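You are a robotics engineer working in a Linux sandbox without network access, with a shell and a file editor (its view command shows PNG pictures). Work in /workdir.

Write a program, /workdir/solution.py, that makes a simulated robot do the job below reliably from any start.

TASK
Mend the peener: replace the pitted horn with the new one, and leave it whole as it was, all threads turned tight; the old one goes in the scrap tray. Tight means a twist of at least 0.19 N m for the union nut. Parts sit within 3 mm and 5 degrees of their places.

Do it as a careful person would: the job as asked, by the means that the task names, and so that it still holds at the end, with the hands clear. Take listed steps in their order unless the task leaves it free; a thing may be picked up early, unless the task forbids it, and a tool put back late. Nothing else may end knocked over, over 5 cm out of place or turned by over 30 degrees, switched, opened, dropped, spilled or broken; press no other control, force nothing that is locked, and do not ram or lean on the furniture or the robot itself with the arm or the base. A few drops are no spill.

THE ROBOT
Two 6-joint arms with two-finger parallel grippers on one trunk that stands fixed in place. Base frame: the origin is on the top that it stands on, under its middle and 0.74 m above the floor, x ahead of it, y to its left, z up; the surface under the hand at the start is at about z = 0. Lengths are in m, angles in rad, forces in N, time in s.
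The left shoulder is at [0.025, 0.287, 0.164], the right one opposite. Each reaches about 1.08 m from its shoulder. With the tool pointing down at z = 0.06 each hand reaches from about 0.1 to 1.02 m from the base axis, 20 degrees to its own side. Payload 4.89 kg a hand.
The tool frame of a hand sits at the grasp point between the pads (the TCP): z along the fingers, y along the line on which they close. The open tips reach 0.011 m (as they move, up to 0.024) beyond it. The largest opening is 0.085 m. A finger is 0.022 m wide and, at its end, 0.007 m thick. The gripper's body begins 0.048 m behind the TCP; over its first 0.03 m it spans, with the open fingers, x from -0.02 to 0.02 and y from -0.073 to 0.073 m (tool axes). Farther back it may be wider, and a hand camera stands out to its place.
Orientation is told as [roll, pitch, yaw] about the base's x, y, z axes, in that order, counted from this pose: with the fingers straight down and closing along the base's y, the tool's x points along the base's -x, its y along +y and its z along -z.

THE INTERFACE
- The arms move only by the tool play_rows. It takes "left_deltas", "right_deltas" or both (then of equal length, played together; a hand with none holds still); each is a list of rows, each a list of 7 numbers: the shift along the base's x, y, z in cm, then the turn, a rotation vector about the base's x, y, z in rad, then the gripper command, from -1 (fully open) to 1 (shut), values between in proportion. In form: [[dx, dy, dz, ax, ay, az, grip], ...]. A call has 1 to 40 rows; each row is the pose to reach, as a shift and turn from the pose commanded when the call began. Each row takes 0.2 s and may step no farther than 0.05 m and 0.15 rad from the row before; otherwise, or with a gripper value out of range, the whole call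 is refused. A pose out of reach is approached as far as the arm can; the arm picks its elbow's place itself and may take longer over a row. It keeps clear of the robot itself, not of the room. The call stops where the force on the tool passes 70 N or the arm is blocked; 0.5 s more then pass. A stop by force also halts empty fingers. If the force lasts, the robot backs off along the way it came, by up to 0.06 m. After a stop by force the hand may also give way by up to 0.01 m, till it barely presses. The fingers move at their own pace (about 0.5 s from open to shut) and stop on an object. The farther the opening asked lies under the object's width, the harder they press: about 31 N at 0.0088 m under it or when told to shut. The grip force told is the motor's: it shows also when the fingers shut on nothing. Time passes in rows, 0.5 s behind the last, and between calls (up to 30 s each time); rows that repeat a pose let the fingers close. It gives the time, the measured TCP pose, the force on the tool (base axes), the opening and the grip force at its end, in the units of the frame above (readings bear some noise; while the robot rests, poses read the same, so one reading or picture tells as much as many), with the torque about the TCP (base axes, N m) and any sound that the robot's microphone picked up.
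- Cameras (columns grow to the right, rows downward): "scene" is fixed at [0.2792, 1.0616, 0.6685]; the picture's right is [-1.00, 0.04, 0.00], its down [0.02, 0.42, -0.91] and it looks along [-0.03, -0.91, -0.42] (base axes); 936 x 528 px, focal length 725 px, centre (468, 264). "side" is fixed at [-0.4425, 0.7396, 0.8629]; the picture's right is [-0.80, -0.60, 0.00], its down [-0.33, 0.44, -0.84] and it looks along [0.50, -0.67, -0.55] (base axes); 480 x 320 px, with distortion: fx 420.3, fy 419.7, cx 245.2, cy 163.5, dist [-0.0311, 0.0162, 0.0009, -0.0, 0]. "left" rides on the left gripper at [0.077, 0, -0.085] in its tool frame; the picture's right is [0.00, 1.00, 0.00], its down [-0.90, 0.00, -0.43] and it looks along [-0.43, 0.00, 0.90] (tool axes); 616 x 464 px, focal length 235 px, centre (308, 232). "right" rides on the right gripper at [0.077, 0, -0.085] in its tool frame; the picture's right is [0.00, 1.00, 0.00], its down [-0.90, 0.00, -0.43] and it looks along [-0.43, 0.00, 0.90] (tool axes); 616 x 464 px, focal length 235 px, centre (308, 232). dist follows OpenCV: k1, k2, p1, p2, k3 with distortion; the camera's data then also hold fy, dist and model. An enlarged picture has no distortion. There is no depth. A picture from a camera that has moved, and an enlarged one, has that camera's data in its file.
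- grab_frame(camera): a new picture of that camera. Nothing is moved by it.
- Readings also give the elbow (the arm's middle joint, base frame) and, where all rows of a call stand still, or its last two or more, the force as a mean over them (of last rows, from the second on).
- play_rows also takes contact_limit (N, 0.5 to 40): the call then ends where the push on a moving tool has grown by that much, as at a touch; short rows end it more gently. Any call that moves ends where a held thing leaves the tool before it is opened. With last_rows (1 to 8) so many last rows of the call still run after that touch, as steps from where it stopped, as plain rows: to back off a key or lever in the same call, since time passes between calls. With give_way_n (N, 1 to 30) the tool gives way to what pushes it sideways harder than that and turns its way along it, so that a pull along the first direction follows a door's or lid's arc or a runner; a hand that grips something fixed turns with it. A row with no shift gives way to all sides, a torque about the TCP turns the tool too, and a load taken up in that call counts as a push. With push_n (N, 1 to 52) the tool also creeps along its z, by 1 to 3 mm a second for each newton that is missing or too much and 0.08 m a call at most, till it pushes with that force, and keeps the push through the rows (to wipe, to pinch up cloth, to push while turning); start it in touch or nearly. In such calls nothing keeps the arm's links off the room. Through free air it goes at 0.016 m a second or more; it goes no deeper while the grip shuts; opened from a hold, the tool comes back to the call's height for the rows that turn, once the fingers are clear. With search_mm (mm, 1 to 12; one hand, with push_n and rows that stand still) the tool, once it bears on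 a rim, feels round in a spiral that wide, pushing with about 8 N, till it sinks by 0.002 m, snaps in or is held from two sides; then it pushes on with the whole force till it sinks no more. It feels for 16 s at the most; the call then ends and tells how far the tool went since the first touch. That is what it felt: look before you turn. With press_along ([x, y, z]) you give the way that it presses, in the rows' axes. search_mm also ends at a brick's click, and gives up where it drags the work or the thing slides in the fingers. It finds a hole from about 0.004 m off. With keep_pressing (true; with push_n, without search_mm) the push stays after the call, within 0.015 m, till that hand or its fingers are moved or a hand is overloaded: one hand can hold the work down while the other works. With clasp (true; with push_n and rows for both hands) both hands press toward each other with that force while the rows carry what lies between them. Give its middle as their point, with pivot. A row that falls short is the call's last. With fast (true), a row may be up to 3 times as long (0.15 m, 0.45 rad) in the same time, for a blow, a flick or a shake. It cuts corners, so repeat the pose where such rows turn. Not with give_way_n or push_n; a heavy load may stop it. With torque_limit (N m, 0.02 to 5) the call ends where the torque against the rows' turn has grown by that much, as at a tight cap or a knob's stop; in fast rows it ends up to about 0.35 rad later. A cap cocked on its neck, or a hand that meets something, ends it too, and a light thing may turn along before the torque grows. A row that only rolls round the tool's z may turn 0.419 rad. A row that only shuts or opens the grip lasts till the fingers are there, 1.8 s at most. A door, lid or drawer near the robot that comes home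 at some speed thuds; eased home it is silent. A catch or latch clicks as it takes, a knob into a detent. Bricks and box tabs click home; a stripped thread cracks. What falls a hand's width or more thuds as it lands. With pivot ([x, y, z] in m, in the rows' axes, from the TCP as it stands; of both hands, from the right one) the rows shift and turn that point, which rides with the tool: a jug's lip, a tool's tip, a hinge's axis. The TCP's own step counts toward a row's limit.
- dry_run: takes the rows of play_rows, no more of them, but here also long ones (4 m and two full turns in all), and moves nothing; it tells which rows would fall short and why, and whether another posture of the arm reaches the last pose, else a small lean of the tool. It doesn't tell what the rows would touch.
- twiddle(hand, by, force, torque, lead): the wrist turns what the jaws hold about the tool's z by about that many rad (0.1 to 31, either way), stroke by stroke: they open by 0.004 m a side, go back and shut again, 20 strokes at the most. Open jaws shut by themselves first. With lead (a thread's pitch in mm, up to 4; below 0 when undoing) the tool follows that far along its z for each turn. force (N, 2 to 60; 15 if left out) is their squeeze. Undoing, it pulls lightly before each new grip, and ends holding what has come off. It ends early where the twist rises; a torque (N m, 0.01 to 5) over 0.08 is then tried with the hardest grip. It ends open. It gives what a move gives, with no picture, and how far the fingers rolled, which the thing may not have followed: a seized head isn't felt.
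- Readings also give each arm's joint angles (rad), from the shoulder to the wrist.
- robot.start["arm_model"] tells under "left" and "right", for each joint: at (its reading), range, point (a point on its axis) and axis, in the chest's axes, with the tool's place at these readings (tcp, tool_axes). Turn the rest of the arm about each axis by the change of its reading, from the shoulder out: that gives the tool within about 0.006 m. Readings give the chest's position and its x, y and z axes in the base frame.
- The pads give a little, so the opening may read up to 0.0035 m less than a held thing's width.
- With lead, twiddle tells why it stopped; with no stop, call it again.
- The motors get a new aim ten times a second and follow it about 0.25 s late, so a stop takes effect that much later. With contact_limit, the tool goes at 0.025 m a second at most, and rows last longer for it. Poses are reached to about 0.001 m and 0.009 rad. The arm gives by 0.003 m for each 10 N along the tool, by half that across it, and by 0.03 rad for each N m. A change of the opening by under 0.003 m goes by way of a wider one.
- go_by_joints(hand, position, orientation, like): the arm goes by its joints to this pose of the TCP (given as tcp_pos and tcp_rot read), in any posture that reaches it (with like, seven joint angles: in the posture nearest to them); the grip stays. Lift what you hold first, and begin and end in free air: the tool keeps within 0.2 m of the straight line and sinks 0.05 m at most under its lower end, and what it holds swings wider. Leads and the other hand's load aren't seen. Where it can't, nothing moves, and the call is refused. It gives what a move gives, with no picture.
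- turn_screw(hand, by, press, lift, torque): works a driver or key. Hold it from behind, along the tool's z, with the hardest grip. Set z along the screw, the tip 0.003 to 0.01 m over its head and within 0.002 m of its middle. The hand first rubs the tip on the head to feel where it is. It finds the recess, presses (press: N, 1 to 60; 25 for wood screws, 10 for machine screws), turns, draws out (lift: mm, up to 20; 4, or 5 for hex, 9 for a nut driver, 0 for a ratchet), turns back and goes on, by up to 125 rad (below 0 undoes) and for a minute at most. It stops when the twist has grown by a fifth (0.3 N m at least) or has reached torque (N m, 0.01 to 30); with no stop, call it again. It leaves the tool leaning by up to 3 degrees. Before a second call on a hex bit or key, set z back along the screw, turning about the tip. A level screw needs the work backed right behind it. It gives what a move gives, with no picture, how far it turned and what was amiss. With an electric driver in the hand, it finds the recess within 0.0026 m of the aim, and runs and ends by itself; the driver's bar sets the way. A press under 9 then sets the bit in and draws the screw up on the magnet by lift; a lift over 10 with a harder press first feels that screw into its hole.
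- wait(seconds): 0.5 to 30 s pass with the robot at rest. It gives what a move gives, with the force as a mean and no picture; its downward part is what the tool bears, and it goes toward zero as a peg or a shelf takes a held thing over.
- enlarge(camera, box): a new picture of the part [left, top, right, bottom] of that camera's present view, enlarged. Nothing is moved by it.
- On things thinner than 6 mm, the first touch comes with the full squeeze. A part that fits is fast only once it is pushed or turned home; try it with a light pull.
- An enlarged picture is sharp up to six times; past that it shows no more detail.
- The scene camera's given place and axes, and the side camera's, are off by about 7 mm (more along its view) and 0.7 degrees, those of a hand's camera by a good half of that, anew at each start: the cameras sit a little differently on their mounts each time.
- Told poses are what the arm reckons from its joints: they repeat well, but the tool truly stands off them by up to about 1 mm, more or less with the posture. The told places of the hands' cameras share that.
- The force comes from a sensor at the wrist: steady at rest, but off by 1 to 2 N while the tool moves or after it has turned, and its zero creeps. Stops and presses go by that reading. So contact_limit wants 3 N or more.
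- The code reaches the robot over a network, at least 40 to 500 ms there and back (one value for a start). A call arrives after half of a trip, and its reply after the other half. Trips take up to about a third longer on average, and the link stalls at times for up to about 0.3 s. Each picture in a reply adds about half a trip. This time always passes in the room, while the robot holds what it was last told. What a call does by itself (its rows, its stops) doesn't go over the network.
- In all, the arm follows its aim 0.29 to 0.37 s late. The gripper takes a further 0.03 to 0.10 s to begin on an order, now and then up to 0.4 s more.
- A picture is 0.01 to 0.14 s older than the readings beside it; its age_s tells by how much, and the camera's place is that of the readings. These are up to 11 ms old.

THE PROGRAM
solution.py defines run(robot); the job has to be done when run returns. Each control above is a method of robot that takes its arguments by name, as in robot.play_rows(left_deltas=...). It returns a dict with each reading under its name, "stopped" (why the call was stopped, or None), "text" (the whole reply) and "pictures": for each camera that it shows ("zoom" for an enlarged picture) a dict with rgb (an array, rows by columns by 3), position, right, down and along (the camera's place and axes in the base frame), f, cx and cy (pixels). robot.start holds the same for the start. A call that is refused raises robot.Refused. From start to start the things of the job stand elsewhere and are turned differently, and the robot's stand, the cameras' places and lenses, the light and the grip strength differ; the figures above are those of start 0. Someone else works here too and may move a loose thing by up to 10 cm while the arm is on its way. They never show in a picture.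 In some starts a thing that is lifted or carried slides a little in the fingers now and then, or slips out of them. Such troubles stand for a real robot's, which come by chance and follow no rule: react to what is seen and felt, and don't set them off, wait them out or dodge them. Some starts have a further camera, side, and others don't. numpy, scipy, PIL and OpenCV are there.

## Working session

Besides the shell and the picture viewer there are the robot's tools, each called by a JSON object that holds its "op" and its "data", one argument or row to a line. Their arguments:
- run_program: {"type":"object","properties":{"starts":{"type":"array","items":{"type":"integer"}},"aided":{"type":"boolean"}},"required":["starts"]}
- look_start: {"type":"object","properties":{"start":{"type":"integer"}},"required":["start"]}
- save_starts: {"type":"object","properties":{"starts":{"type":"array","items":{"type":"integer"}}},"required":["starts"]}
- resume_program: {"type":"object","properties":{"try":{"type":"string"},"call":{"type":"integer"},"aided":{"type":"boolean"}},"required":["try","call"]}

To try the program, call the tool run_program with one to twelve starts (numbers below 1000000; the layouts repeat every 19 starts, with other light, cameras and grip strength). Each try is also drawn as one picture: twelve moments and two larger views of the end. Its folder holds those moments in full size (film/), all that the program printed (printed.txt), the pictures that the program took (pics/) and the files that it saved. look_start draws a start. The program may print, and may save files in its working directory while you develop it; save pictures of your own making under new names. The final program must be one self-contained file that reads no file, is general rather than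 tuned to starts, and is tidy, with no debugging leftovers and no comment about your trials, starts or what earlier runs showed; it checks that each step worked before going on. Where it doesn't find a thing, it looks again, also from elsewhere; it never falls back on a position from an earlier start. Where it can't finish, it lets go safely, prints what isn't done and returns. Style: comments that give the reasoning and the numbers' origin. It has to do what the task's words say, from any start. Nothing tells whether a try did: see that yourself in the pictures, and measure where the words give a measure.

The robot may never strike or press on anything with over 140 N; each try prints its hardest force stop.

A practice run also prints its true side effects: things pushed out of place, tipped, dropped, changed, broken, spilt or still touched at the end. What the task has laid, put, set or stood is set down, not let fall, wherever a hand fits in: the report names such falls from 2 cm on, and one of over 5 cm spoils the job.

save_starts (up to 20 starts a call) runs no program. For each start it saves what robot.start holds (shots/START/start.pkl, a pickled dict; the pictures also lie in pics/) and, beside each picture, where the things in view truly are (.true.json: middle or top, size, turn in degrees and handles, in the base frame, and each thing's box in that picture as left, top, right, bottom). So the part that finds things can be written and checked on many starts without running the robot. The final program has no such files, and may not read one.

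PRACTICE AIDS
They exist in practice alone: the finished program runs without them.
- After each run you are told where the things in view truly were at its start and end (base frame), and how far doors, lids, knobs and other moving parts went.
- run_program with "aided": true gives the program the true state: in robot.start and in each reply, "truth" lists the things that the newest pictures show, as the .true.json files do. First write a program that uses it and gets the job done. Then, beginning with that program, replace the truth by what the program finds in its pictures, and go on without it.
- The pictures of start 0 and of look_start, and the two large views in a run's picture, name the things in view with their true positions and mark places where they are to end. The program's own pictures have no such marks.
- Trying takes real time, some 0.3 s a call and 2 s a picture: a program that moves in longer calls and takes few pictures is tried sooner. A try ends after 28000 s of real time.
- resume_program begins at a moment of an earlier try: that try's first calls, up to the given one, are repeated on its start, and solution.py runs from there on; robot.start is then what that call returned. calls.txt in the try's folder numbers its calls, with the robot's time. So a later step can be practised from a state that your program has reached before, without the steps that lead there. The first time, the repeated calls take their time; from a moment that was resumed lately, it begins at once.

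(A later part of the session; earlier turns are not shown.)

```bash
cd /workdir && cat src/40_arm.py src/99_dev.py build.py
```

```text
# --------------------------------------------------------------------------- the arms

def hand_shape(gap):
    """The gripper as balls in the tool's frame: x, y, z, radius, and the distance that each
    should keep from things. The fingers may come closer than the bulk behind them."""
    half, tip = gap / 2, tip_reach(gap)
    quarter = [(x, half + out, tip - back, 0, 0.005) for x in (0.004, PAD) for out in (0, 0.007)
               for back in (0, 0.009, 0.018, 0.028)]
    quarter += [(PAD, half + 0.014, tip - 0.02, 0, 0.006), (0.02, half + 0.004, tip - 0.039, 0, 0.01),
                (0.02, half + 0.014, tip - 0.041, 0, 0.01), (0.008, half + 0.025, tip - 0.051, 0.007, 0.01),
                (0.02, half / 2 + 0.012, -0.045, 0, 0.01), (0.01, 0.01, -0.048, 0, 0.008),
                (0.008, half / 2 + 0.042, -0.06, 0.008, 0.015), (0.008, 0.06, -0.085, 0.01, 0.015)]
    balls = [np.multiply(quarter, (x, y, 1, 1, 1)) for x in (-1, 1) for y in (-1, 1)]
    body = [(0, 0, z, 0.042, 0.025) for z in (-0.11, -0.145, -0.18)]
    camera = [(0.08, 0, -0.097, 0.03, 0.025), (0.05, 0, -0.115, 0.025, 0.025)]
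    return np.concatenate(balls + [body, camera])


def crowding(leeway):
    """The price of poses, from their Arm.leeway: nothing with all the room wanted, endless at a touch."""
    return np.where(leeway.min(-1) > 0.12, 1.5 * (np.maximum(1 - leeway, 0) ** 2).sum(-1), np.inf)


Linkage = namedtuple("Linkage", "inward forward elbow knuckle wrist slack")


class Arm:
    """One arm: where its links are for a pose of the tool, and its moves."""

    # Lengths between the axes of robot.start["arm_model"]: upper arm, forearm, first to second
    # wrist joint, wrist to TCP, and how far the tool's plane stands inward of the base's axis.
    UPPER, FORE, WRIST, HAND, OFFSET = 0.425, 0.392, 0.100, 0.242, 0.134
    ROLL = 2.85   # the last joint goes to 2.97 rad either way

    def __init__(self, robot, side):
        self.robot, self.side, self.reply = robot, side, robot.start
        self.base = np.add(robot.start["arm_model"][side]["point"][0], robot.start["chest position"])
        self.aim, self.grip = self.pose, -1.0   # what the arm and the fingers were last told
        self.correction = upright(0, 0)   # from the camera's told place to its true one
        self.cast = 0.0                   # the bench's log(red / blue) in this camera
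        self.whole = None                 # the latest whole picture
        self.calibrated = False
        self.setbacks = 0                 # how often it has found no way to a part

    def reading(self, name):
        return np.array(self.reply[f"{self.side}_{name}"], float)

    @property
    def pose(self):
        axes = Rotation.from_euler("xyz", self.reading("tcp_rot")).as_matrix() @ DOWNWARD
        return Pose(self.reading("tcp_pos"), axes)

    @property
    def gap(self):
        return float(self.reading("finger_gap"))

    # ---- kinematics, for the elbow-up posture in which the arm starts

    def linkage(self, p, axis):
        """The links' places for TCPs p with the tool along `axis`; slack is the reach to spare."""
        sign = -np.sign(self.base[1])
        wrist = p - self.HAND * axis
        out = (wrist - self.base) * (1, 1, 0)
        distance = np.linalg.norm(out, axis=-1, keepdims=True)
        sine = np.minimum(self.OFFSET / distance, 1)
        inward = unit(out) * sine + sign * np.cross(UP, unit(out)) * np.sqrt(1 - sine ** 2)
        forward = sign * unit(np.cross(axis, inward))
        knuckle = wrist - self.WRIST * forward - self.OFFSET * inward
        span = np.linalg.norm(knuckle - self.base, axis=-1, keepdims=True)
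        along = (span ** 2 + self.UPPER ** 2 - self.FORE ** 2) / (2 * span)
        rise = np.sqrt(np.maximum(self.UPPER ** 2 - along ** 2, 0))
        way = unit(knuckle - self.base)
        elbow = self.base + way * along + sign * np.cross(way, inward) * rise
        slack = np.minimum.reduce([0.815 - span, span - 0.14, distance - 0.175])[..., 0]
        return Linkage(inward, forward, elbow, knuckle, wrist, slack)

    def roll(self, tool):
        """The last joint's angle, counted like the yaw of a tool that points down."""
        axis, ahead = tool.R[..., 2], -tool.R[..., 0]
        forward = self.linkage(tool.p, axis).forward
        return np.arctan2((np.cross(forward, axis) * ahead).sum(-1), (forward * ahead).sum(-1))

    def rolled(self, p, axis, roll):
        """The tool's pose with that angle of the last joint."""
        x = -turn(-axis * roll) @ self.linkage(p, axis).forward
        return Pose(p, np.array([x, np.cross(axis, x), axis]).T)

    def leeway(self, tools, shape, blocks):
        """For each pose of the tool and each block: the least distance of hand and arm from it,
        as a share of what they should keep. Three more columns tell the same of the hand's
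        distance from its own upper arm, of the reach, and of the last joint's range."""
        tools = Pose(np.array([tool.p for tool in tools]), np.array([tool.R for tool in tools]))
        axis = tools.R[..., 2]
        inward, forward, elbow, knuckle, wrist, slack = self.linkage(tools.p, axis)
        shoulder = self.base + self.OFFSET * inward
        limbs = [(elbow, elbow + 0.15 * inward, 3, 0.065), (elbow, knuckle, 7, 0.048),
                 (knuckle - 0.015 * inward, knuckle + self.OFFSET * inward, 4, 0.048),
                 (wrist - 0.115 * forward, wrist, 3, 0.048), (wrist - 0.015 * axis, wrist + 0.03 * axis, 2, 0.048)]
        hand = tools.p[:, None] + np.einsum("nij,mj->nmi", tools.R, shape[:, :3])
        centres = np.concatenate([hand] + [np.linspace(a, b, n, axis=1) for a, b, n, _ in limbs], 1)
        radius, keep = np.concatenate([shape[:, 3:]] + [[(r, 0.05)] * n for _, _, n, r in limbs]).T
        columns = [((block.distance(centres) - radius) / keep).min(1) for block in blocks]
        upper, off = unit(elbow - self.base)[:, None], hand - shoulder[:, None]
        off -= upper * np.clip((off * upper).sum(-1, keepdims=True), 0, self.UPPER)
        columns.append((np.linalg.norm(off, axis=-1) - shape[:, 3] - 0.095).min(1) / 0.03)
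        return np.transpose(columns + [slack / 0.04, (self.ROLL - np.abs(self.roll(tools))) / 0.1])

    def arc(self, start, end):
        """Poses from start to end, swinging round the arm's own base, where it cannot reach,
        and rolling the way that the last joint's range allows."""
        places = np.array([start.p, end.p]) - self.base
        polar = np.c_[np.hypot(places[:, 0], places[:, 1]), np.arctan2(places[:, 1], places[:, 0]),
                      places[:, 2], [self.roll(start), self.roll(end)]]
        lean = Rotation.from_matrix(swing(start.axis, end.axis)).as_rotvec()
        poses = []
        for share in np.linspace(0, 1, 13):
            radius, bearing, height, roll = polar[0] + share * (polar[1] - polar[0])
            p = self.base + radius * heading(bearing) + height * UP
            poses.append(self.rolled(p, turn(share * lean) @ start.axis, roll))
        return poses

    # ---- moves

    def rows(self, poses):
        """Rows of (shift, rotation vector) that lead to these poses."""
        start, rows, last = self.aim, [], np.zeros(3)
        for pose in poses:
            spin = Rotation.from_matrix(pose.R @ start.R.T).as_rotvec() + 1e-12
            last = min(spin, spin - 2 * np.pi * unit(spin), key=lambda way: np.linalg.norm(way - last))
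            rows.append((pose.p - start.p, last))
        return rows

    def deltas(self, rows):
        return {f"{self.side}_deltas": [[*map(float, np.r_[100 * shift, spin]), self.grip] for shift, spin in rows]}

    def play(self, rows, **options):
        """Play rows; True if a limit among the options has ended them."""
        self.reply = self.robot.play_rows(**self.deltas(rows), **options)
        stopped, (shift, spin) = self.reply["stopped"] or "", rows[-1]
        self.aim = Pose(self.aim.p + shift, turn(spin) @ self.aim.R)
        # After a stop the robot aims at about where the tool is. What is amiss in that fades,
        # since each longer move draws the reckoned aim a little toward the measured pose.
        astray = stopped or "push_n" in options or np.linalg.norm(self.pose.p - self.aim.p) > 8 * MM
        share = 1 if astray else 0.3 * (np.linalg.norm(shift) > 0.01)
        twist = Rotation.from_matrix(self.pose.R @ self.aim.R.T).as_rotvec()
        self.aim = Pose(self.aim.p + share * (self.pose.p - self.aim.p), turn(share * twist) @ self.aim.R)
        if "left the tool" in stopped:
            raise Trouble("the part has slipped out of the fingers")
        if "passed its limit" in stopped or "blocked" in stopped or (stopped and not options):
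            raise Trouble(f"the {self.side} arm was {stopped}")
        if "out of reach" in self.reply["text"]:
            raise Trouble(f"the {self.side} arm has fallen short of its aim")
        return bool(stopped)

    def can_follow(self, poses):
        """Whether the robot's own check of reach and of its own body passes this way."""
        reply = self.robot.dry_run(**self.deltas(self.rows(poses)))
        return "fall short" not in reply["text"]

    def follow(self, poses, step=0.045, **options):
        """Go through the poses in rows of at most `step`; True if a touch has ended the move."""
        poses = [self.aim] + list(poses)
        places = np.array([pose.p for pose in poses])
        axes = Rotation.from_matrix([pose.R for pose in poses])
        lengths = np.maximum(np.linalg.norm(np.diff(places, axis=0), axis=1) / step,
                             (axes[1:] * axes[:-1].inv()).magnitude() / 0.125)
        marks = np.r_[0, np.cumsum(lengths + 1e-6)]
        at = np.linspace(0, marks[-1], int(marks[-1]) + 2)[1:]
        steps = list(map(Pose, interp1d(marks, places, axis=0)(at), Slerp(marks, axes)(at).as_matrix()))
        return any(self.play(self.rows(steps[i:i + 40]), **options) for i in range(0, len(steps), 40))

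    def settle(self, pose, point):
        """Go to a pose so that this point of the tool's frame is right, seen from above. Each move
        ends up to a millimetre off by chance, so only half of a miss is made good at a time."""
        self.follow([pose])
        for _ in range(4):
            miss = (pose.out(point) - self.pose.out(point)) * (1, 1, 0)
            if np.linalg.norm(miss) > 0.45 * MM:
                self.follow([self.aim.shifted(miss / 2)])

    def lift(self, height, step, **options):
        """Move straight up (or down); True if a touch has ended the move."""
        count = min(40, int(abs(height) / step) + 1)
        return self.play([(UP * height * (i + 1) / count, np.zeros(3)) for i in range(count)], **options)

    def twist(self, angle, step, lead=0.0, **options):
        """Turn about the vertical, rising by `lead` a turn; True if a limit has ended the move."""
        angles = np.linspace(0, angle, int(abs(angle) / step) + 2)[1:]
        return self.play([(UP * lead * a / (2 * np.pi), UP * a) for a in angles], **options)

    def stay(self, count=1, **options):
        return self.play([(np.zeros(3), np.zeros(3))] * count, **options)

    def set_gap(self, gap):
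        self.grip = float(np.clip(1 - 2 * gap / FULL_GAP, -1, 1))
        self.stay()

    # ---- its camera

    def look(self):
        """A whole picture. In the first one, most of what lies before the robot is bare bench."""
        picture = self.robot.grab_frame(camera=self.side)["pictures"][self.side]
        view = View(picture, self.pose, self.gap, self.correction, self.cast)
        if self.whole is None:
            near = (np.abs(BENCH[..., :2] - (0.15, 0)) < (0.2, 0.35)).all(-1)
            view.cast = self.cast = np.median(view.warmth(BENCH)[near & view.shows(BENCH)])
        self.whole = view
        keep(view, "whole")  #DEV
        return view

    def look_closely(self, point, size=0.085):
        """An enlarged picture, about `size` high, of what is round that point."""
        whole = self.whole or self.look()
        point = whole.tool.out(self.pose.into(point))   # the camera has moved with the tool since
        frame = np.array(whole.rgb.shape[1::-1])
        half = frame / 2 * np.clip(size * whole.scale(point) / frame[1], 1 / 6, 1)
        middle = np.clip(whole.pixels(point, whole.told @ self.correction), half, frame - half)
        reply = self.robot.enlarge(camera=self.side, box=[int(edge) for edge in np.r_[middle - half, middle + half]])
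        keep(View(reply["pictures"]["zoom"], self.pose, self.gap, self.correction, self.cast), "zoom")  #DEV
        return View(reply["pictures"]["zoom"], self.pose, self.gap, self.correction, self.cast)


#DEVFILE
import os, pickle, time, traceback
np.set_printoptions(precision=4, suppress=True, linewidth=250, legacy='1.25')
LOG = []
COUNT = [0]
def note(*a):
    if LOG: print(*a, file=LOG[0], flush=True); print(*a, file=LOG[1], flush=True)
    else: print(*a)
def tell(part, pose):
    return 'mid %s foot %.4f tilt %.1f bearing %.0f' % (part.solid.middle(pose), pose.p[2], np.degrees(pose.tilt), np.degrees(np.arctan2(pose.axis[1], pose.axis[0])))
def keep(view, tag):
    if not LOG: return
    COUNT[0] += 1
    d = dict(png=cv2.imencode('.png', view.rgb)[1], f=view.f, centre=view.centre, told=tuple(view.told), camera=tuple(view.camera), tool=tuple(view.tool), gap=view.gap, cast=view.cast)
    pickle.dump(d, open('v%03d_%s.pkl' % (COUNT[0], tag), 'wb'))
    print('   view', COUNT[0], tag, file=LOG[1], flush=True)
DRAWN = [0]
def draw(v, items, tag):
    if not LOG: return
    im = v.rgb.copy(); DRAWN[0] += 1
    for i, (s, p) in enumerate(items):
        _, px, _ = v.outline(s, p, 0.0015, [x for j, x in enumerate(items) if j != i])
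        for u in px: cv2.circle(im, tuple(int(k) for k in np.round(u * 16)), 18, (0, 255, 0), -1, cv2.LINE_AA, 4)
    cv2.putText(im, '%d/v%d %s' % (DRAWN[0], COUNT[0], tag), (5, 28), 0, 1, (255, 255, 0), 2)
    cv2.imwrite('d%03d_%s.jpg' % (DRAWN[0], tag), im[..., ::-1])
    names = {id(q.solid): q.name for q in (OLD_HORN, NEW_HORN, SLEEVE, CHAMBER, NUT)}
    pickle.dump((COUNT[0], tag, [(names.get(id(s), 'body'), tuple(p)) for s, p in items]), open('drawn.pkl', 'ab'))
class watched:
    def __init__(self, robot):
        self.r = robot; self.start = robot.start; self.Refused = robot.Refused; self.n = 0; self.truth = {}
        LOG[:] = [open('log.txt', 'w'), open('full.txt', 'w')]
    def __getattr__(self, name):
        def call(**k):
            self.n += 1
            r = getattr(self.r, name)(**k)
            h = 'left' if 'left_deltas' in k else 'right'
            if name == 'play_rows':
                rows = k[h + '_deltas']
                extra = [l for l in r['text'].split('\n') if not l.startswith(('left', 'right', 'chest', 'time_s', 'stopped'))]
                print('   #%d' % self.n, h[0], len(rows), np.round(rows[-1], 2).tolist(), {a: b for a, b in k.items() if 'deltas' not in a} or '', 't', r['time_s'], *[r[h + '_' + x] for x in ('tcp_pos', 'tcp_rot', 'ft_force', 'wrist_torque', 'finger_gap', 'grasp_force')], (r['stopped'] or '')[:150], extra or '', file=LOG[1], flush=True)
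                if any('sound' in e or 'heard' in e for e in extra): note('   SOUND', self.n, extra)
            elif name == 'dry_run' and 'every row' not in r['text']: note('   dry', r['text'][:300])
            t = r.get('truth') or []
            for x in (t['things'] if isinstance(t, dict) else t):
                if 'centre' in x:
                    s = '%s z%s y%s t%s' % (x['centre'], x['foot_top_z'], x['yaw'], x['tilt'])
                    if self.truth.get(x['name']) != s: print('   TRUTH', x['name'], s, file=LOG[1], flush=True)
                    self.truth[x['name']] = s
            return r
        return call
import glob,sys,re
dev=len(sys.argv)>1
out=''
for f in sorted(glob.glob('/workdir/src/*.py')):
    t=open(f).read()
    if not dev:
        if t.startswith('#DEVFILE'): continue
        t=''.join(l for l in t.splitlines(True) if not l.rstrip().endswith('#DEV'))
    out+=t.rstrip('\n')+'\n\n\n'
out=out.rstrip('\n')+'\n'
for extra in sys.argv[2:]: out+=open(extra).read()
compile(out,'solution.py','exec')
open('/workdir/solution.py','w').write(out); print(len(out.splitlines()),'lines')
```

```bash
cd /workdir && sed -n 1,420p src/50_job.py
```

```text
# --------------------------------------------------------------------------- the job

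SURE = 0.3     # a close picture of a part gives a likeness of 0.4 or more, of other things 0.2 or less
TOUCH = 5      # N; well over the 2 N by which the force reading is off in a move
TIGHT = 0.36   # N m; the task's 0.19 with room for the error of the reading
TRIES = 8
SPINS = [upright(0, 0, 0, angle) for angle in circle(24)]
# From these (x, y, yaw), 0.36 m up, the hand's camera covers the bench; the second lot sees
# its sides and looks back at the foot of the robot.
STATIONS = ([(0.22, 0.12, 0), (0.38, 0, 0), (0.20, -0.14, 0)],
            [(0.33, -0.26, -1.2), (0.28, -0.08, -2.2), (0.28, 0.08, 2.2), (0.33, 0.26, 1.2)])


class Job:
    """One arm works while the other is parked; they change over when that reaches a part better."""

    def __init__(self, robot):
        self.robot, self.scene = robot, Scene()
        self.arms = [Arm(robot, "left"), Arm(robot, "right")]
        self.held = self.grip = None   # the part in the hand, and its pose in the tool's frame
        self.overview = []             # the latest pictures of the whole bench

    # ---- getting about

    def shape(self):
        """The hand as balls, with what it holds."""
        shape = hand_shape(self.arm.gap)
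        if self.held is None:
            return shape
        skin = self.grip.out(self.held.solid.skin())
        return np.r_[shape, np.c_[skin, np.tile((0, 5 * MM), (len(skin), 1))]]

    def above(self, tool):
        """That pose, raised till the hand is out of the thicket."""
        shape, rises = self.shape(), np.arange(0, 0.3, 5 * MM)
        centres = tool.out(shape[:, :3]) + rises[:, None, None] * UP
        free = np.min([(block.distance(centres) - shape[:, 3]).min(1) for block in self.scene.thicket()], 0)
        return tool.shifted(UP * rises[np.argmax(free > 4 * MM)])

    def rise(self):
        """Leave the thicket straight up; with a part, feeling whether it catches."""
        height = self.above(self.arm.pose).p[2] - self.arm.pose.p[2]
        if height > 6 * MM and self.held is None:
            self.arm.lift(height, 0.015)
        elif height > 6 * MM and self.arm.lift(height, 5 * MM, contact_limit=4 * TOUCH):
            raise Trouble("it catches on its way up")

    def route(self, target):
        """The lowest way to the target that is nowhere much narrower than at its ends, or None."""
        arm, start = self.arm, self.arm.pose
        shape, blocks = self.shape(), self.scene.blocks() + self.scene.thicket()
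        low, high = sorted((start.p[2], target.p[2]))
        for height in np.arange(low, high + 0.25, 0.03):
            way = arm.arc(*(pose.shifted(UP * max(height - pose.p[2], 0)) for pose in (start, target)))
            leeway = arm.leeway([start, target] + way, shape, blocks)
            if (leeway > np.minimum(leeway[:2].min(0), 0.9) - 0.1).all():
                return way + [target]
        return None

    def approach(self, tools):
        """Go to over the first of these poses that the arm can get to, and tell which it is."""
        self.rise()
        for index, tool in enumerate(tools):
            way = self.route(self.above(tool))
            if way and self.arm.can_follow(way + [tool]):
                self.arm.follow(way)
                return index
            note("  no way to", tool.p, tool.axis, "route" if not way else "dry run")  #DEV
        raise Trouble(f"the {self.arm.side} arm finds no way there")

    def use(self, arm):
        """Change to that arm. The other parks high up behind its base, clear of the bench."""
        if arm is not self.arm:
            x, y, _ = self.arm.base
            self.approach([self.arm.rolled(np.array([x - Arm.OFFSET, y - 0.26 * np.sign(y), 0.68]), -UP, 0)])
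            self.arm = arm

    # ---- looking

    def survey(self, stations):
        views = []
        for x, y, yaw in stations:
            tool = pointing_down(x, y, 0.36, yaw)
            if self.arm.leeway([tool], self.shape(), self.scene.blocks()).min() > 0.5:
                self.approach([tool])
                views.append(self.arm.look())
        return views

    def look_round(self, point, distances, size):
        """Enlarged pictures of a point from different sides, the tool that far back from over it."""
        arm, blocks, views, sides = self.arm, self.scene.blocks(), [], []
        self.rise()
        arm.set_gap(FULL_GAP)
        screens = [block for block in blocks if block.distance(point) > 5 * MM]
        for distance in distances:
            choices = list(itertools.product(distance + np.array([0, 0.05, 0.1, 0.15]), circle(16)))
            tools = [self.above(pointing_down(*point + back * heading(side) + UP * (0.07 + back), side + np.pi))
                     for back, side in choices]
            prices = crowding(arm.leeway(tools, self.shape(), blocks))
            for i, ((back, side), tool) in enumerate(zip(choices, tools)):
                sight = np.linspace(point, tool.out([0.077, 0, -0.085]), 20)
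                hidden = min(block.distance(sight).min() for block in screens) < 5 * MM
                alike = sum(max(1.7 - angle_between(heading(side), heading(other)), 0) for other in sides)
                prices[i] += 5 * back + 3 * hidden + alike ** 2 + 0.05 * abs(arm.roll(tool) - arm.roll(arm.pose))
            order = [i for i in np.argsort(prices)[:12] if np.isfinite(prices[i])]
            sides.append(choices[order[self.approach([tools[i] for i in order])]][1])
            views.append(arm.look_closely(point, size))
        return views

    def calibrate(self):
        """Learn how the hand's camera sits, with the peener as the target."""
        arm, scene = self.arm, self.scene
        top = max(solid.heights(pose)[1] for solid, pose in scene.stack())
        views = self.look_round(scene.peener.p + UP * (top - 0.03), (0.09, 0, 0, 0), 0.11)
        correction, shift = calibration(views, scene.stack())
        for view in views:
            view.camera = view.told @ correction
        stack = [(solid, pose.shifted(shift)) for solid, pose in scene.stack()]
        mark = max(agreement(views, *stack[i], stack[:i] + stack[i + 1:]) for i in range(len(stack)))
        note("  marks", np.array([[agreement([v], *stack[i], stack[:i] + stack[i + 1:]) for v in views] for i in range(len(stack))]).round(2).tolist())  #DEV
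        for view in views: draw(view, stack, "cal")  #DEV
        if mark < SURE + 0.05:
            raise Trouble("the pictures of the peener don't agree with each other")
        arm.correction, arm.calibrated = correction, True
        scene.shift_peener(shift)

    def locate(self, part):
        """Where the part rests. If that isn't known, the likeliest places get a close look."""
        scene, examined = self.scene, []
        for stations in ([], STATIONS[1]):
            if part in scene.parts:
                break
            self.overview += self.survey(stations)
            for guess in scene.candidates(self.overview, part)[:4]:
                middle = part.solid.middle(guess)
                if sum(np.linalg.norm(middle - other) < 0.02 for other in examined) > bool(stations):
                    continue
                examined.append(middle)
                try:
                    views = self.look_round(middle, (0, 0.03, 0) if stations else (0, 0), 0.09)
                except Trouble:
                    continue
                pose = measure(views, part, guess, scene.solids())
                note("  measured", part.name, tell(part, pose))  #DEV
                for view in views: draw(view, [(part.solid, pose)] + scene.stack(), "measure")  #DEV
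                if likeness(views, part, pose, scene.solids()) > SURE:
                    scene.parts[part] = scene.rested(part, pose) or Pose(pose.p, leaning(pose.tilt, pose.bearing))
                    break
        if part not in scene.parts:
            raise Trouble("it is nowhere to be seen")
        return scene.parts[part]

    def sight_peener(self, view, others=()):
        """The told poses are off by up to 1 mm, by the arm's posture: place the peener for this one."""
        solids, poses = zip(*self.scene.stack())
        shift = fit_edges([view], solids, lambda x: ([pose.shifted(x) for pose in poses], [view.camera]),
                          (MM, MM, 0), (1.6, 1, 0.6, 0.4), others)
        self.scene.shift_peener(shift)
        note("     peener shift", shift * 1000, self.scene.peener.p)  #DEV

    def confirm(self, part):
        """Make sure that the part still rests where it did, and tell its exact pose."""
        scene, pose = self.scene, self.scene.parts[part]
        views, others = [self.arm.look_closely(part.solid.middle(pose))], scene.solids(part)
        if scene.seated(part, pose):
            self.sight_peener(views[0])
            pose, others = scene.parts[part], scene.solids(part)
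        else:
            pose = best_match(views, part.solid, [pose], level_shifts(4), others)
            pose = refine(views, part.solid, pose, (MM, MM, 0, 0, 0, 0.05 * np.sin(pose.tilt)), others)
            note("     moved", (pose.p - scene.parts[part].p) * 1000)  #DEV
        draw(views[0], [(part.solid, pose)] + others, "confirm")  #DEV
        if likeness(views, part, pose, others) < SURE:
            raise Trouble("it isn't where it was")
        scene.parts[part] = pose
        return pose

    def check_grip(self):
        """See how the part sits in the fingers. One picture tells little of its distance, so it
        is taken to have slid or turned between the pads only if that fits clearly better."""
        part, tool = self.held, self.arm.pose
        view = self.arm.look_closely(part.solid.middle(tool @ self.grip), 0.09)
        pads = upright(0, 0, 0.012)

        def slid(grip, x):
            return tool @ pads @ small_pose([*x[:3], 0, x[3], 0]) @ pads.inverse() @ grip

        def fitted(grip, spread):
            x = fit_edges([view], [part.solid], lambda x: ([slid(grip, x)], [view.camera]), spread, (1.2, 0.7, 0.4))
            return agreement([view], part.solid, slid(grip, x)), tool.inverse() @ slid(grip, x)

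        shifts = lattice((-6, 6, 0.75), (-1, 1, 0.5), (-12, 12, 0.75)).reshape(-1, 3) @ tool.R.T
        turned = [slid(self.grip, (0, 0, 0, angle)) for angle in np.arange(-0.36, 0.37, 0.06)]
        kept = fitted(self.grip, (0.3 * MM, 0.3 * MM, 0.05 * MM, 0.002))
        moved = fitted(tool.inverse() @ best_match([view], part.solid, turned, shifts), (MM, 0.3 * MM, MM, 0.03))
        note("     in hand", *["%.2f %s %.1f deg |" % (m, ((g.p - self.grip.p) * 1000).round(1), np.degrees(angle_between(g.axis, self.grip.axis))) for m, g in (kept, moved)])  #DEV
        mark, grip = moved if moved[0] > kept[0] + 0.08 else kept
        draw(view, [(part.solid, tool @ grip)], "hand")  #DEV
        if mark > SURE:
            self.grip = grip

    def check_ground(self, place):
        """Before a part is set down: the bench there must still be bare, or the tray still there."""
        part, view = self.held, self.arm.look()
        disc = level_shifts(40)[::7]
        disc = disc[np.linalg.norm(disc, axis=1) < 0.038] + part.solid.middle(place) * (1, 1, 0)
        shown = view.shows(disc, self.scene.solids() + [(part.solid, self.arm.pose @ self.grip)])
        low, high = RED if self.scene.in_tray(part, place) else BLUE
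        warmth = view.warmth(disc[None])[0][shown]
        note("     ground shown %.2f wrong %.3f" % (shown.mean(), np.sum((warmth < low) | (warmth > high)) / len(disc)))  #DEV
        if np.sum((warmth < low) | (warmth > high)) > 0.06 * len(disc):
            raise Trouble("the place where it was to go has changed")

    # ---- choosing how to hold a part

    def ways(self, arm, part, places, grip, bound=np.inf):
        """How the hand can be at one of these (price, pose) of the part, as (price, pose), the
        cheapest first. A round part may be turned any way about its axis."""
        found = []
        shape, blocks = np.r_[hand_shape(part.opening), hand_shape(part.width)], self.scene.blocks(part)
        for price, place in places:
            poses = [place @ spin for spin in SPINS]
            tools = [pose @ grip.inverse() for pose in poses]
            slants = np.array([np.pi - tool.tilt for tool in tools])
            fit = [i for i, tool in enumerate(tools)
                   if abs(tool.R[2, 1]) < 0.07 and slants[i] < 1.4 and price + slants[i] ** 2 < bound]
            if fit:
                leeway = arm.leeway([tools[i].shifted(UP * rise) for rise in (0, 0.03, 0.08) for i in fit], shape, blocks)
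                rolls = np.array([arm.roll(tools[i]) for i in fit]) - arm.roll(arm.pose)
                prices = price + slants[fit] ** 2 + 0.03 * np.abs(rolls) + crowding(leeway.reshape(3, len(fit), -1).min(0))
                found += [(prices[k], poses[fit[k]]) for k in np.argsort(prices)[:5] if prices[k] < bound]
        return sorted(found, key=lambda way: way[0])

    def plan(self, part, goals):
        """The arm and the grips (best first) with which the part is best brought to a goal."""
        pose, best, chosen = self.scene.parts[part], np.inf, None
        threaded = part is NUT and self.scene.seated(part, pose)
        for arm in sorted(self.arms, key=lambda arm: arm is not self.arm):
            for price, grip in itertools.islice(part.grips(), 1 if threaded else None):
                price += 1.5 * (arm is not self.arm) + 3 * arm.setbacks
                picks = self.ways(arm, part, [(price, pose)], grip, best)
                puts = picks and self.ways(arm, part, goals, grip, best - picks[0][0])
                if puts:
                    best = picks[0][0] + puts[0][0]
                    chosen = arm, [grip @ spun.inverse() @ pose for _, spun in picks]
        if chosen is None:
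            raise Trouble("no hand can get at it")
        note("  plan", part.name, chosen[0].side, "%.2f" % best, "lean %.0f" % (180 - np.degrees(chosen[1][0].tilt)))  #DEV
        return chosen

    def bench_goals(self, part):
        return [(price, part.solid.resting(*spot)) for price, spot in self.scene.free_spots(part, 3)]

    def seat_goals(self, part):
        return [(0, self.scene.seat(part))]

    def tray_goals(self, part):
        """Lying, it can't topple; it lies off the middle to leave the slanting hand room."""
        middle = self.scene.tray.p
        lying = [(0, part.solid.resting(*(middle - 0.012 * heading(bearing))[:2], TRAY_FLOOR, part.lie, bearing))
                 for bearing in circle(16)]
        return lying + [(5, part.solid.resting(*middle[:2], TRAY_FLOOR))]

    def stopovers(self, part):
        """Where a part can be stood or laid to be gripped anew, if no grip takes it all the way."""
        standing = self.bench_goals(part)
        lying = [(price + 12, part.solid.resting(*pose.p[:2], 0, part.lie, bearing))
                 for price, pose in standing for bearing in circle(12)]
        handy = self.ways(self.arm, part, lying, part.grip(45))[:6]   # to be set upright from there
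        return [(price + 8, pose) for price, pose in standing] + handy

    # ---- taking and placing

    def reach_for(self, part, goals):
        """Bring the open fingers round the part, looking again on arrival and before they shut."""
        arm, grips = self.plan(part, goals)
        self.use(arm)
        if not arm.calibrated:
            self.calibrate()
        self.rise()
        arm.set_gap(part.opening)
        arm.setbacks += 1
        self.grip = grips[self.approach([self.scene.parts[part] @ grip.inverse() for grip in grips])]
        arm.setbacks = 0
        tool = self.confirm(part) @ self.grip.inverse()
        if arm.follow([tool.shifted(UP * 0.035), tool], 5 * MM, contact_limit=TOUCH):
            raise Trouble("the fingers have touched something on their way down")
        tool = self.confirm(part) @ self.grip.inverse()
        if np.linalg.norm(tool.p - arm.aim.p) > 0.5 * MM:
            arm.follow([tool])

    def holds(self, part):
        return abs(self.arm.gap - part.width) < 3.5 * MM and self.arm.reading("grasp_force") > 5

    def shut_on(self, part):
        self.arm.set_gap(part.width - 12 * MM)   # 9 mm under its width give the whole force
        if not self.holds(part):
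            raise Trouble(f"the fingers have shut to {self.arm.gap / MM:.0f} mm, which isn't its width")

    def take(self, part, goals):
        self.reach_for(part, goals)
        pose = self.scene.parts[part]
        if part is NUT and self.scene.seated(part, pose):
            self.unscrew(pose)
        else:
            self.shut_on(part)
            self.grip = self.grip.shifted((self.arm.pose.into(pose.p) - self.grip.p) * (1, 0, 1))
        self.held = part
        del self.scene.parts[part]
        # A part close by the peener is under its flange, and has to be drawn out first.
        nearest = min((pose.out(part.solid.skin()) - self.scene.peener.p) * (1, 1, 0), key=np.linalg.norm)
        missing = BODY.radius + 4 * MM - np.linalg.norm(nearest)
        if missing > 0 and not self.scene.on_peener(pose):
            lifted = self.arm.pose.shifted(UP * 3 * MM)
            self.arm.follow([lifted, lifted.shifted(unit(nearest) * missing)], 2 * MM, contact_limit=2 * TOUCH)
        self.rise()

    def place(self, goals):
        """Put the held part at the best of the goals, let go, and see that it rests there."""
        part, arm = self.held, self.arm
        poses = [pose for _, pose in self.ways(arm, part, goals, self.grip)]
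        pose = poses[self.approach([pose @ self.grip.inverse() for pose in poses])]
        if not self.holds(part):
            raise Trouble("it is no longer in the fingers")
        self.check_grip()
        pose = self.slide_on(pose) if self.scene.on_peener(pose) else self.set_down(pose)
        arm.set_gap(part.opening)
        self.held, self.scene.parts[part] = None, pose
        self.rise()
        self.confirm(part)

    def height_over(self, pose):
        """How far the held part is above that pose."""
        solid = self.held.solid
        return solid.heights(self.arm.pose @ self.grip)[0] - solid.heights(pose)[0]

    def lower_onto(self, pose, force):
        """Down till it touches, the last of the way slowly since a stop takes a third of a second."""
        fast = self.height_over(pose) - 6 * MM
        return (fast > 3 * MM and self.arm.lift(-fast, 4 * MM, contact_limit=force)
                or self.arm.lift(-self.height_over(pose) - 6 * MM, 1.5 * MM, contact_limit=force))

    def set_down(self, pose):
        self.check_ground(pose)
        self.arm.follow([self.above(pose @ self.grip.inverse())])
        if not self.lower_onto(pose, TOUCH) or self.height_over(pose) > 4 * MM:
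            raise Trouble("it doesn't come to rest at the height that it should")
        note("     rests at %.1f" % (self.height_over(pose) * 1000))  #DEV
        return pose

    def slide_on(self, pose):
        """Lower the held part onto its seat on the peener. The fits leave half a millimetre all
        round; where it bears on a rim in spite of the look, the hand feels for the way in."""
        part, arm = self.held, self.arm
        view = arm.look_closely(self.scene.peener.p + UP * (part.entry - 0.01), 0.1)
        self.sight_peener(view, [(part.solid, arm.pose @ self.grip)])
        draw(view, self.scene.stack() + [(part.solid, arm.pose @ self.grip)], "stack")  #DEV
        seat = Pose(self.scene.seat(part).p, pose.R)
        mouth = seat.shifted(UP * (part.entry - part.seat + 4 * MM)) @ self.grip.inverse()
        if arm.follow([self.above(mouth), mouth], 5 * MM, contact_limit=TOUCH):
            raise Trouble("it has touched the peener too early")
        arm.settle(mouth, self.grip.p)
        for attempt in range(4):   # a chamfer often lets it in at the second push
            if attempt > 1:
                arm.stay(6, push_n=8, search_mm=3, press_along=[0, 0, -1])
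            depth = self.height_over(seat) - (part.entry - part.seat)
            if depth > -4.5 * MM:
                arm.lift(-depth - 7 * MM, 1.2 * MM, contact_limit=2 * TOUCH)
            if self.height_over(seat) - (part.entry - part.seat) < -4.5 * MM:
                break
            note("     on the rim at %.1f" % (self.height_over(seat) * 1000))  #DEV
        for _ in range(2):
            if self.height_over(seat) > 1.5 * MM:
                self.lower_onto(seat, 2 * TOUCH)
        note("     seated at %.1f" % (self.height_over(seat) * 1000), ((arm.pose @ self.grip).p - seat.p) * 1000)  #DEV
        if self.height_over(seat) > 4 * MM:
            raise Trouble(f"it has stopped {self.height_over(seat) / MM:.0f} mm over its seat")
        return seat

    # ---- the union nut's thread: right-handed, four turns long

    def strokes(self, sense):
        """With the open fingers round the nut: roll back and grip it, again and again. Each time
        this tells how far the nut has turned so far, and how far the wrist can now turn it."""
        arm, centre, turned = self.arm, self.arm.aim.p, 0.0
        rolls = np.linspace(-2.7, 2.7, 28)
        leeway = arm.leeway([arm.rolled(centre, -UP, roll) for roll in rolls], hand_shape(NUT.opening), self.scene.blocks(NUT))
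        runs, _ = ndimage.label(leeway.min(1) > 0.5)
        free = rolls[runs == runs[np.argmin(np.abs(rolls - arm.roll(arm.pose)) + 9 * (runs == 0))]]
        if not runs.any() or len(free) < 4:
            raise Trouble("the hand has no room to turn it")
        first, last = free[[0, -1]][::sense]
        for _ in range(int(6 * 2 * np.pi / abs(last - first)) + 3):
            arm.set_gap(NUT.opening)
            arm.twist(first - arm.roll(arm.aim), 0.4)
            tool = arm.rolled(centre + UP * sense * turned * PITCH / (2 * np.pi), -UP, first)
            if np.linalg.norm(tool.p - arm.aim.p) > 0.3 * MM:
                arm.follow([tool])
            self.shut_on(NUT)
            start = arm.roll(arm.pose)
            yield turned, abs(last - first)
            turned += abs(arm.roll(arm.pose) - start)

    def unscrew(self, pose):
        """Undo the nut till it follows a light pull; the arm gives 3 N for each millimetre."""
        arm, thread = self.arm, (NUT.seat - pose.p[2]) / PITCH * 2 * np.pi
        for turned, room in self.strokes(+1):
            if arm.twist(room, 0.14, PITCH, torque_limit=1.5):
                raise Trouble("it turns too hard")
            if turned + room > thread + 0.5:
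                height = arm.pose.p[2]
                if not arm.lift(6 * MM, MM, contact_limit=2 * TOUCH) and arm.pose.p[2] > height + 3.5 * MM:
                    return
        raise Trouble("it doesn't come off its thread")

    def run_down(self, thread):
        """Screw the nut on till the twist rises, slowly near the thread's end so as not to
        overshoot. Tells how far it has turned."""
        arm, bears = self.arm, False
```

```bash
cd /workdir && sed -n '421,$p' src/50_job.py
```

```text
        for turned, room in self.strokes(-1):
            if bears:
                return turned
            quick = np.clip(thread - 0.8 - turned, 0, room)
            bears = quick > 0 and arm.twist(-quick, 0.14, PITCH, torque_limit=0.25)
            if not bears and quick < room:
                bears = arm.twist(-min(room - quick, 1.5), 0.04, PITCH, torque_limit=0.16)
        raise Trouble("it turns and turns without getting tight")

    def pull_tight(self):
        """Turn the held nut in small steps up to the twist wanted, and let go. The twist is what
        the wrist's reading falls by when the fingers open, which is free of the sensor's zero."""
        arm = self.arm
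        arm.set_gap(NUT.opening)
        zero = arm.reading("wrist_torque")[2]
        self.shut_on(NUT)
        for _ in range(25):
            arm.twist(-0.03, 0.04)
            note("     twist %.3f roll %.3f" % (arm.reading("wrist_torque")[2] - zero, arm.roll(arm.pose)))  #DEV
            if arm.reading("wrist_torque")[2] - zero > TIGHT:
                break
        loaded = arm.reading("wrist_torque")[2]
        arm.set_gap(NUT.opening)
        return loaded - arm.reading("wrist_torque")[2]

    # ---- the steps; each tells whether it is done

    def find_peener(self):
        """Draw both hands back from the wall that they start near, and get to know the bench."""
        scene = self.scene
        if not self.overview:
            for arm in self.arms:
                arm.follow([arm.pose.shifted(0.08 * unit((arm.base - arm.pose.p) * (1, 1, 0)) + 0.08 * UP)])
            self.arm = self.arms[1]
            self.use(self.arms[0])
        self.overview, scene.peener, scene.parts = [], None, {}
        for stations in STATIONS:
            self.overview += self.survey(stations)
            scene.find_peener(self.overview)
            if scene.peener is not None:
                self.calibrate()
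                for view in self.overview:
                    view.camera = view.told @ self.arm.correction
                scene.take_in(self.overview)
            if scene.tray is not None:
                return True
        raise Trouble("the peener or the scrap tray isn't to be seen")

    def find_new_horn(self):
        """Nothing is taken apart before the spare is found, and an arm that can get at it."""
        self.locate(NEW_HORN)
        self.use(self.plan(NEW_HORN, self.stopovers(NEW_HORN))[0])
        return True

    def bring(self, part, goals, arrived):
        if self.held is None:
            if arrived(part, self.locate(part)):
                return True
            self.take(part, goals(part) + self.stopovers(part))
        self.place(goals(part) + self.stopovers(part))
        return arrived(part, self.scene.parts[part])

    def take_off(self, part):
        return self.bring(part, self.bench_goals, lambda _, pose: not self.scene.on_peener(pose))

    def scrap(self, part):
        return self.bring(part, self.tray_goals, self.scene.in_tray)

    def put_on(self, part):
        return self.bring(part, self.seat_goals, self.scene.seated)

    def tighten(self, part):
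        if not self.put_on(part):
            return False
        self.reach_for(part, self.seat_goals(part))
        thread = (self.scene.parts[part].p[2] - NUT_TIGHT) / PITCH * 2 * np.pi
        turned = self.run_down(thread)
        note("     turned %.2f of %.2f" % (turned, thread))  #DEV
        if turned < thread - np.pi:
            raise Trouble("it binds before it is down")
        twist = self.pull_tight()
        self.scene.parts[part] = upright(*self.scene.peener.p[:2], NUT_TIGHT)
        self.rise()
        self.confirm(part)
        print(f"The {part.name} is down, and has taken a twist of {twist:.2f} N m.")
        return twist > 0.75 * TIGHT

    def check_scrap(self, part):
        if part in self.scene.parts:
            self.look_round(part.solid.middle(self.scene.parts[part]), (0,), 0.09)
            self.confirm(part)
        return self.scrap(part)

    def recover(self, part):
        """After trouble: get clear, forget where the part was, and look at the bench afresh."""
        if self.held is None or not self.holds(self.held):
            self.held = None
            self.arm.set_gap(max(part.opening, self.arm.gap))
            self.scene.parts.pop(part, None)
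        self.overview = self.survey(STATIONS[0])
        self.scene.take_in(self.overview)

    def persist(self, what, step, part):
        troubled = False
        for _ in range(TRIES):
            note("==", what, self.arm.reply["time_s"], "cpu %.0f" % time.process_time())  #DEV
            try:
                if troubled and part is not None:
                    self.recover(part)
                troubled = False
                if step():
                    return
            except (Trouble, self.robot.Refused) as trouble:
                print(f"While {what}: {trouble}.")
                note("TROUBLE", what, trouble)  #DEV
                troubled = True
        raise Trouble(f"{what} has failed {TRIES} times")

    def steps(self):
        """The job in its order, as (what it is, what does it, the part that it concerns)."""
        listed = [("taking off", self.take_off, part) for part in (NUT, CHAMBER, SLEEVE)]
        listed += [("scrapping", self.scrap, OLD_HORN)]
        listed += [("putting on", self.put_on, part) for part in (NEW_HORN, SLEEVE, CHAMBER, NUT)]
        listed += [("tightening", self.tighten, NUT), ("checking on", self.check_scrap, OLD_HORN)]
        return [("finding the peener", self.find_peener, None), ("finding the new horn", self.find_new_horn, NEW_HORN)] + [
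            (f"{verb} the {part.name}", functools.partial(step, part), part) for verb, step, part in listed]

    def leave(self):
        """Set down what is still in the hand, and take the hand away from the work."""
        if self.held is not None and self.holds(self.held):
            try:
                self.place(self.stopovers(self.held))
            except Trouble:
                if self.held is not None and self.arm.lift(-0.3, 8 * MM, contact_limit=TOUCH):
                    self.arm.set_gap(self.held.opening)
        self.held = None
        self.arm.set_gap(self.arm.gap + 0.01)
        self.rise()
        self.arm.lift(0.1, 0.03)


def run(robot):
    robot = watched(robot)  #DEV
    job = Job(robot)
    to_do = job.steps()
    try:
        while to_do:
            job.persist(*to_do[0])
            del to_do[0]
        print("The peener is mended, and the pitted horn is in the scrap tray.")
    except Trouble as trouble:
        print(f"Giving up: {trouble}. Not done: {'; '.join(what for what, _, _ in to_do)}.")
    try:
        job.leave()
    except (Trouble, robot.Refused) as trouble:
        print(f"The hand could not be taken clear: {trouble}.")
    note("END", job.arm.reply["time_s"], "cpu %.0f" % time.process_time())  #DEV
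```

```bash
cd /workdir && ls runs | tail -20; for d in runs/012_*; do echo "== $d"; grep -E "twist|turned" $d/log.txt | tr '\n' '|' | sed 's/  */ /g'; echo; done; cat dev/ed.py; cat dev/ctx.sh
```

```text
009_start4
009_start5
009_start6
009_start7
009_start8
010_start4
011_start15
011_start2
012_start19
012_start20
012_start22
012_start23
012_start24
012_start26
012_start27
012_start30
012_start31
012_start33
012_start36
012_start37
== runs/012_start19
 turned 24.89 of 25.13| twist 0.210 roll 2.686| twist 0.220 roll 2.657| twist 0.260 roll 2.626| twist 0.280 roll 2.594| twist 0.300 roll 2.566| twist 0.310 roll 2.537| twist 0.360 roll 2.503| twist 0.340 roll 2.479| twist 0.340 roll 2.443| twist 0.370 roll 2.416|
== runs/012_start20
 turned 25.06 of 25.13| twist 0.240 roll 2.689| twist 0.270 roll 2.657| twist 0.280 roll 2.630| twist 0.280 roll 2.597| twist 0.320 roll 2.570| twist 0.320 roll 2.535| twist 0.320 roll 2.511| twist 0.340 roll 2.480| twist 0.520 roll 2.458|
== runs/012_start22
 turned 24.86 of 25.13| twist 0.210 roll 2.685| twist 0.240 roll 2.656| twist 0.260 roll 2.625| twist 0.280 roll 2.599| twist 0.310 roll 2.566| twist 0.310 roll 2.540| twist 0.350 roll 2.505| twist 0.350 roll 2.482| twist 0.350 roll 2.444| twist 0.360 roll 2.421| twist 0.440 roll 2.390|
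== runs/012_start23
 turned 24.92 of 25.13| twist 0.230 roll 2.682| twist 0.250 roll 2.652| twist 0.260 roll 2.619| twist 0.230 roll 2.591| twist 0.310 roll 2.559| twist 0.310 roll 2.535| twist 0.280 roll 2.497| twist 0.340 roll 2.471| twist 0.340 roll 2.438| twist 0.570 roll 2.421|
== runs/012_start24
 turned 24.89 of 25.13| twist 0.200 roll 2.682| twist 0.220 roll 2.652| twist 0.250 roll 2.624| twist 0.240 roll 2.595| twist 0.310 roll 2.562| twist 0.310 roll 2.534| twist 0.340 roll 2.507| twist 0.270 roll 2.471| twist 0.330 roll 2.447| twist 0.180 roll 2.412| twist 0.270 roll 2.385| twist 0.160 roll 2.352| twist 0.150 roll 2.319| twist 0.160 roll 2.289| twist 0.360 roll 2.262| twist 0.360 roll 2.236| twist 0.560 roll 2.210|
== runs/012_start26

== runs/012_start27
 turned 25.04 of 25.13| twist 0.210 roll 2.692| twist 0.250 roll 2.661| twist 0.270 roll 2.635| twist 0.290 roll 2.599| twist 0.330 roll 2.571| twist 0.340 roll 2.541| twist 0.360 roll 2.509| twist 0.350 roll 2.484| twist 0.350 roll 2.454| twist 0.650 roll 2.429|
== runs/012_start30
 turned 25.03 of 25.13| twist 0.160 roll 2.691| twist 0.120 roll 2.656| twist 0.070 roll 2.622| twist 0.300 roll 2.609| twist 0.330 roll 2.572| twist 0.330 roll 2.547| twist 0.330 roll 2.512| twist 0.330 roll 2.483| twist 0.340 roll 2.455| twist 0.590 roll 2.432|
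== runs/012_start31
 turned 24.97 of 25.13| twist 0.250 roll 2.687| twist 0.280 roll 2.659| twist 0.300 roll 2.631| twist 0.320 roll 2.598| twist 0.340 roll 2.572| twist 0.350 roll 2.542| twist 0.370 roll 2.511|
== runs/012_start33
 turned 24.78 of 25.13| twist 0.150 roll 2.687| twist 0.210 roll 2.657| twist 0.220 roll 2.626| twist 0.240 roll 2.598| twist 0.260 roll 2.567| twist 0.320 roll 2.539| twist 0.340 roll 2.504| twist 0.360 roll 2.475| twist 0.370 roll 2.451|
== runs/012_start36
 turned 24.86 of 25.13| twist 0.230 roll 2.682| twist 0.240 roll 2.654| twist 0.270 roll 2.629| twist 0.280 roll 2.601| twist 0.320 roll 2.568| twist 0.350 roll 2.544| twist 0.350 roll 2.507| twist 0.330 roll 2.483| twist 0.350 roll 2.448| twist 0.630 roll 2.432|
== runs/012_start37
 turned 24.96 of 25.13| twist 0.270 roll 2.685| twist 0.270 roll 2.659| twist 0.290 roll 2.628| twist 0.310 roll 2.599| twist 0.310 roll 2.568| twist 0.330 roll 2.540| twist 0.340 roll 2.512| twist 0.350 roll 2.478| twist 0.400 roll 2.453|
class F:
    def __init__(s,n):
        import glob; s.f=glob.glob('/workdir/src/%s*.py'%n)[0]; s.t=open(s.f).read()
    def rep(s,a,b):
        assert s.t.count(a)==1,(s.t.count(a),a); s.t=s.t.replace(a,b); open(s.f,'w').write(s.t); return s
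    def span(s,a,b,new):
        assert s.t.count(a)==1,(s.t.count(a),a); i=s.t.index(a); j=s.t.index(b,i+1) if b else len(s.t); s.t=s.t[:i]+new+s.t[j:]; open(s.f,'w').write(s.t); return s
# usage: ctx.sh run pattern before after
grep -m${5:-1} -B$3 -A$4 -E "$2" /workdir/runs/$1/full.txt | grep -v -E "^   view|things" | sed 's/the force on the tool changed.*/TOUCH/; s/-0\.0,/0,/g; s/ 0\.0,/ 0,/g; s/contact_limit/cl/; s/stopped in row/row/' | cut -c1-240
```

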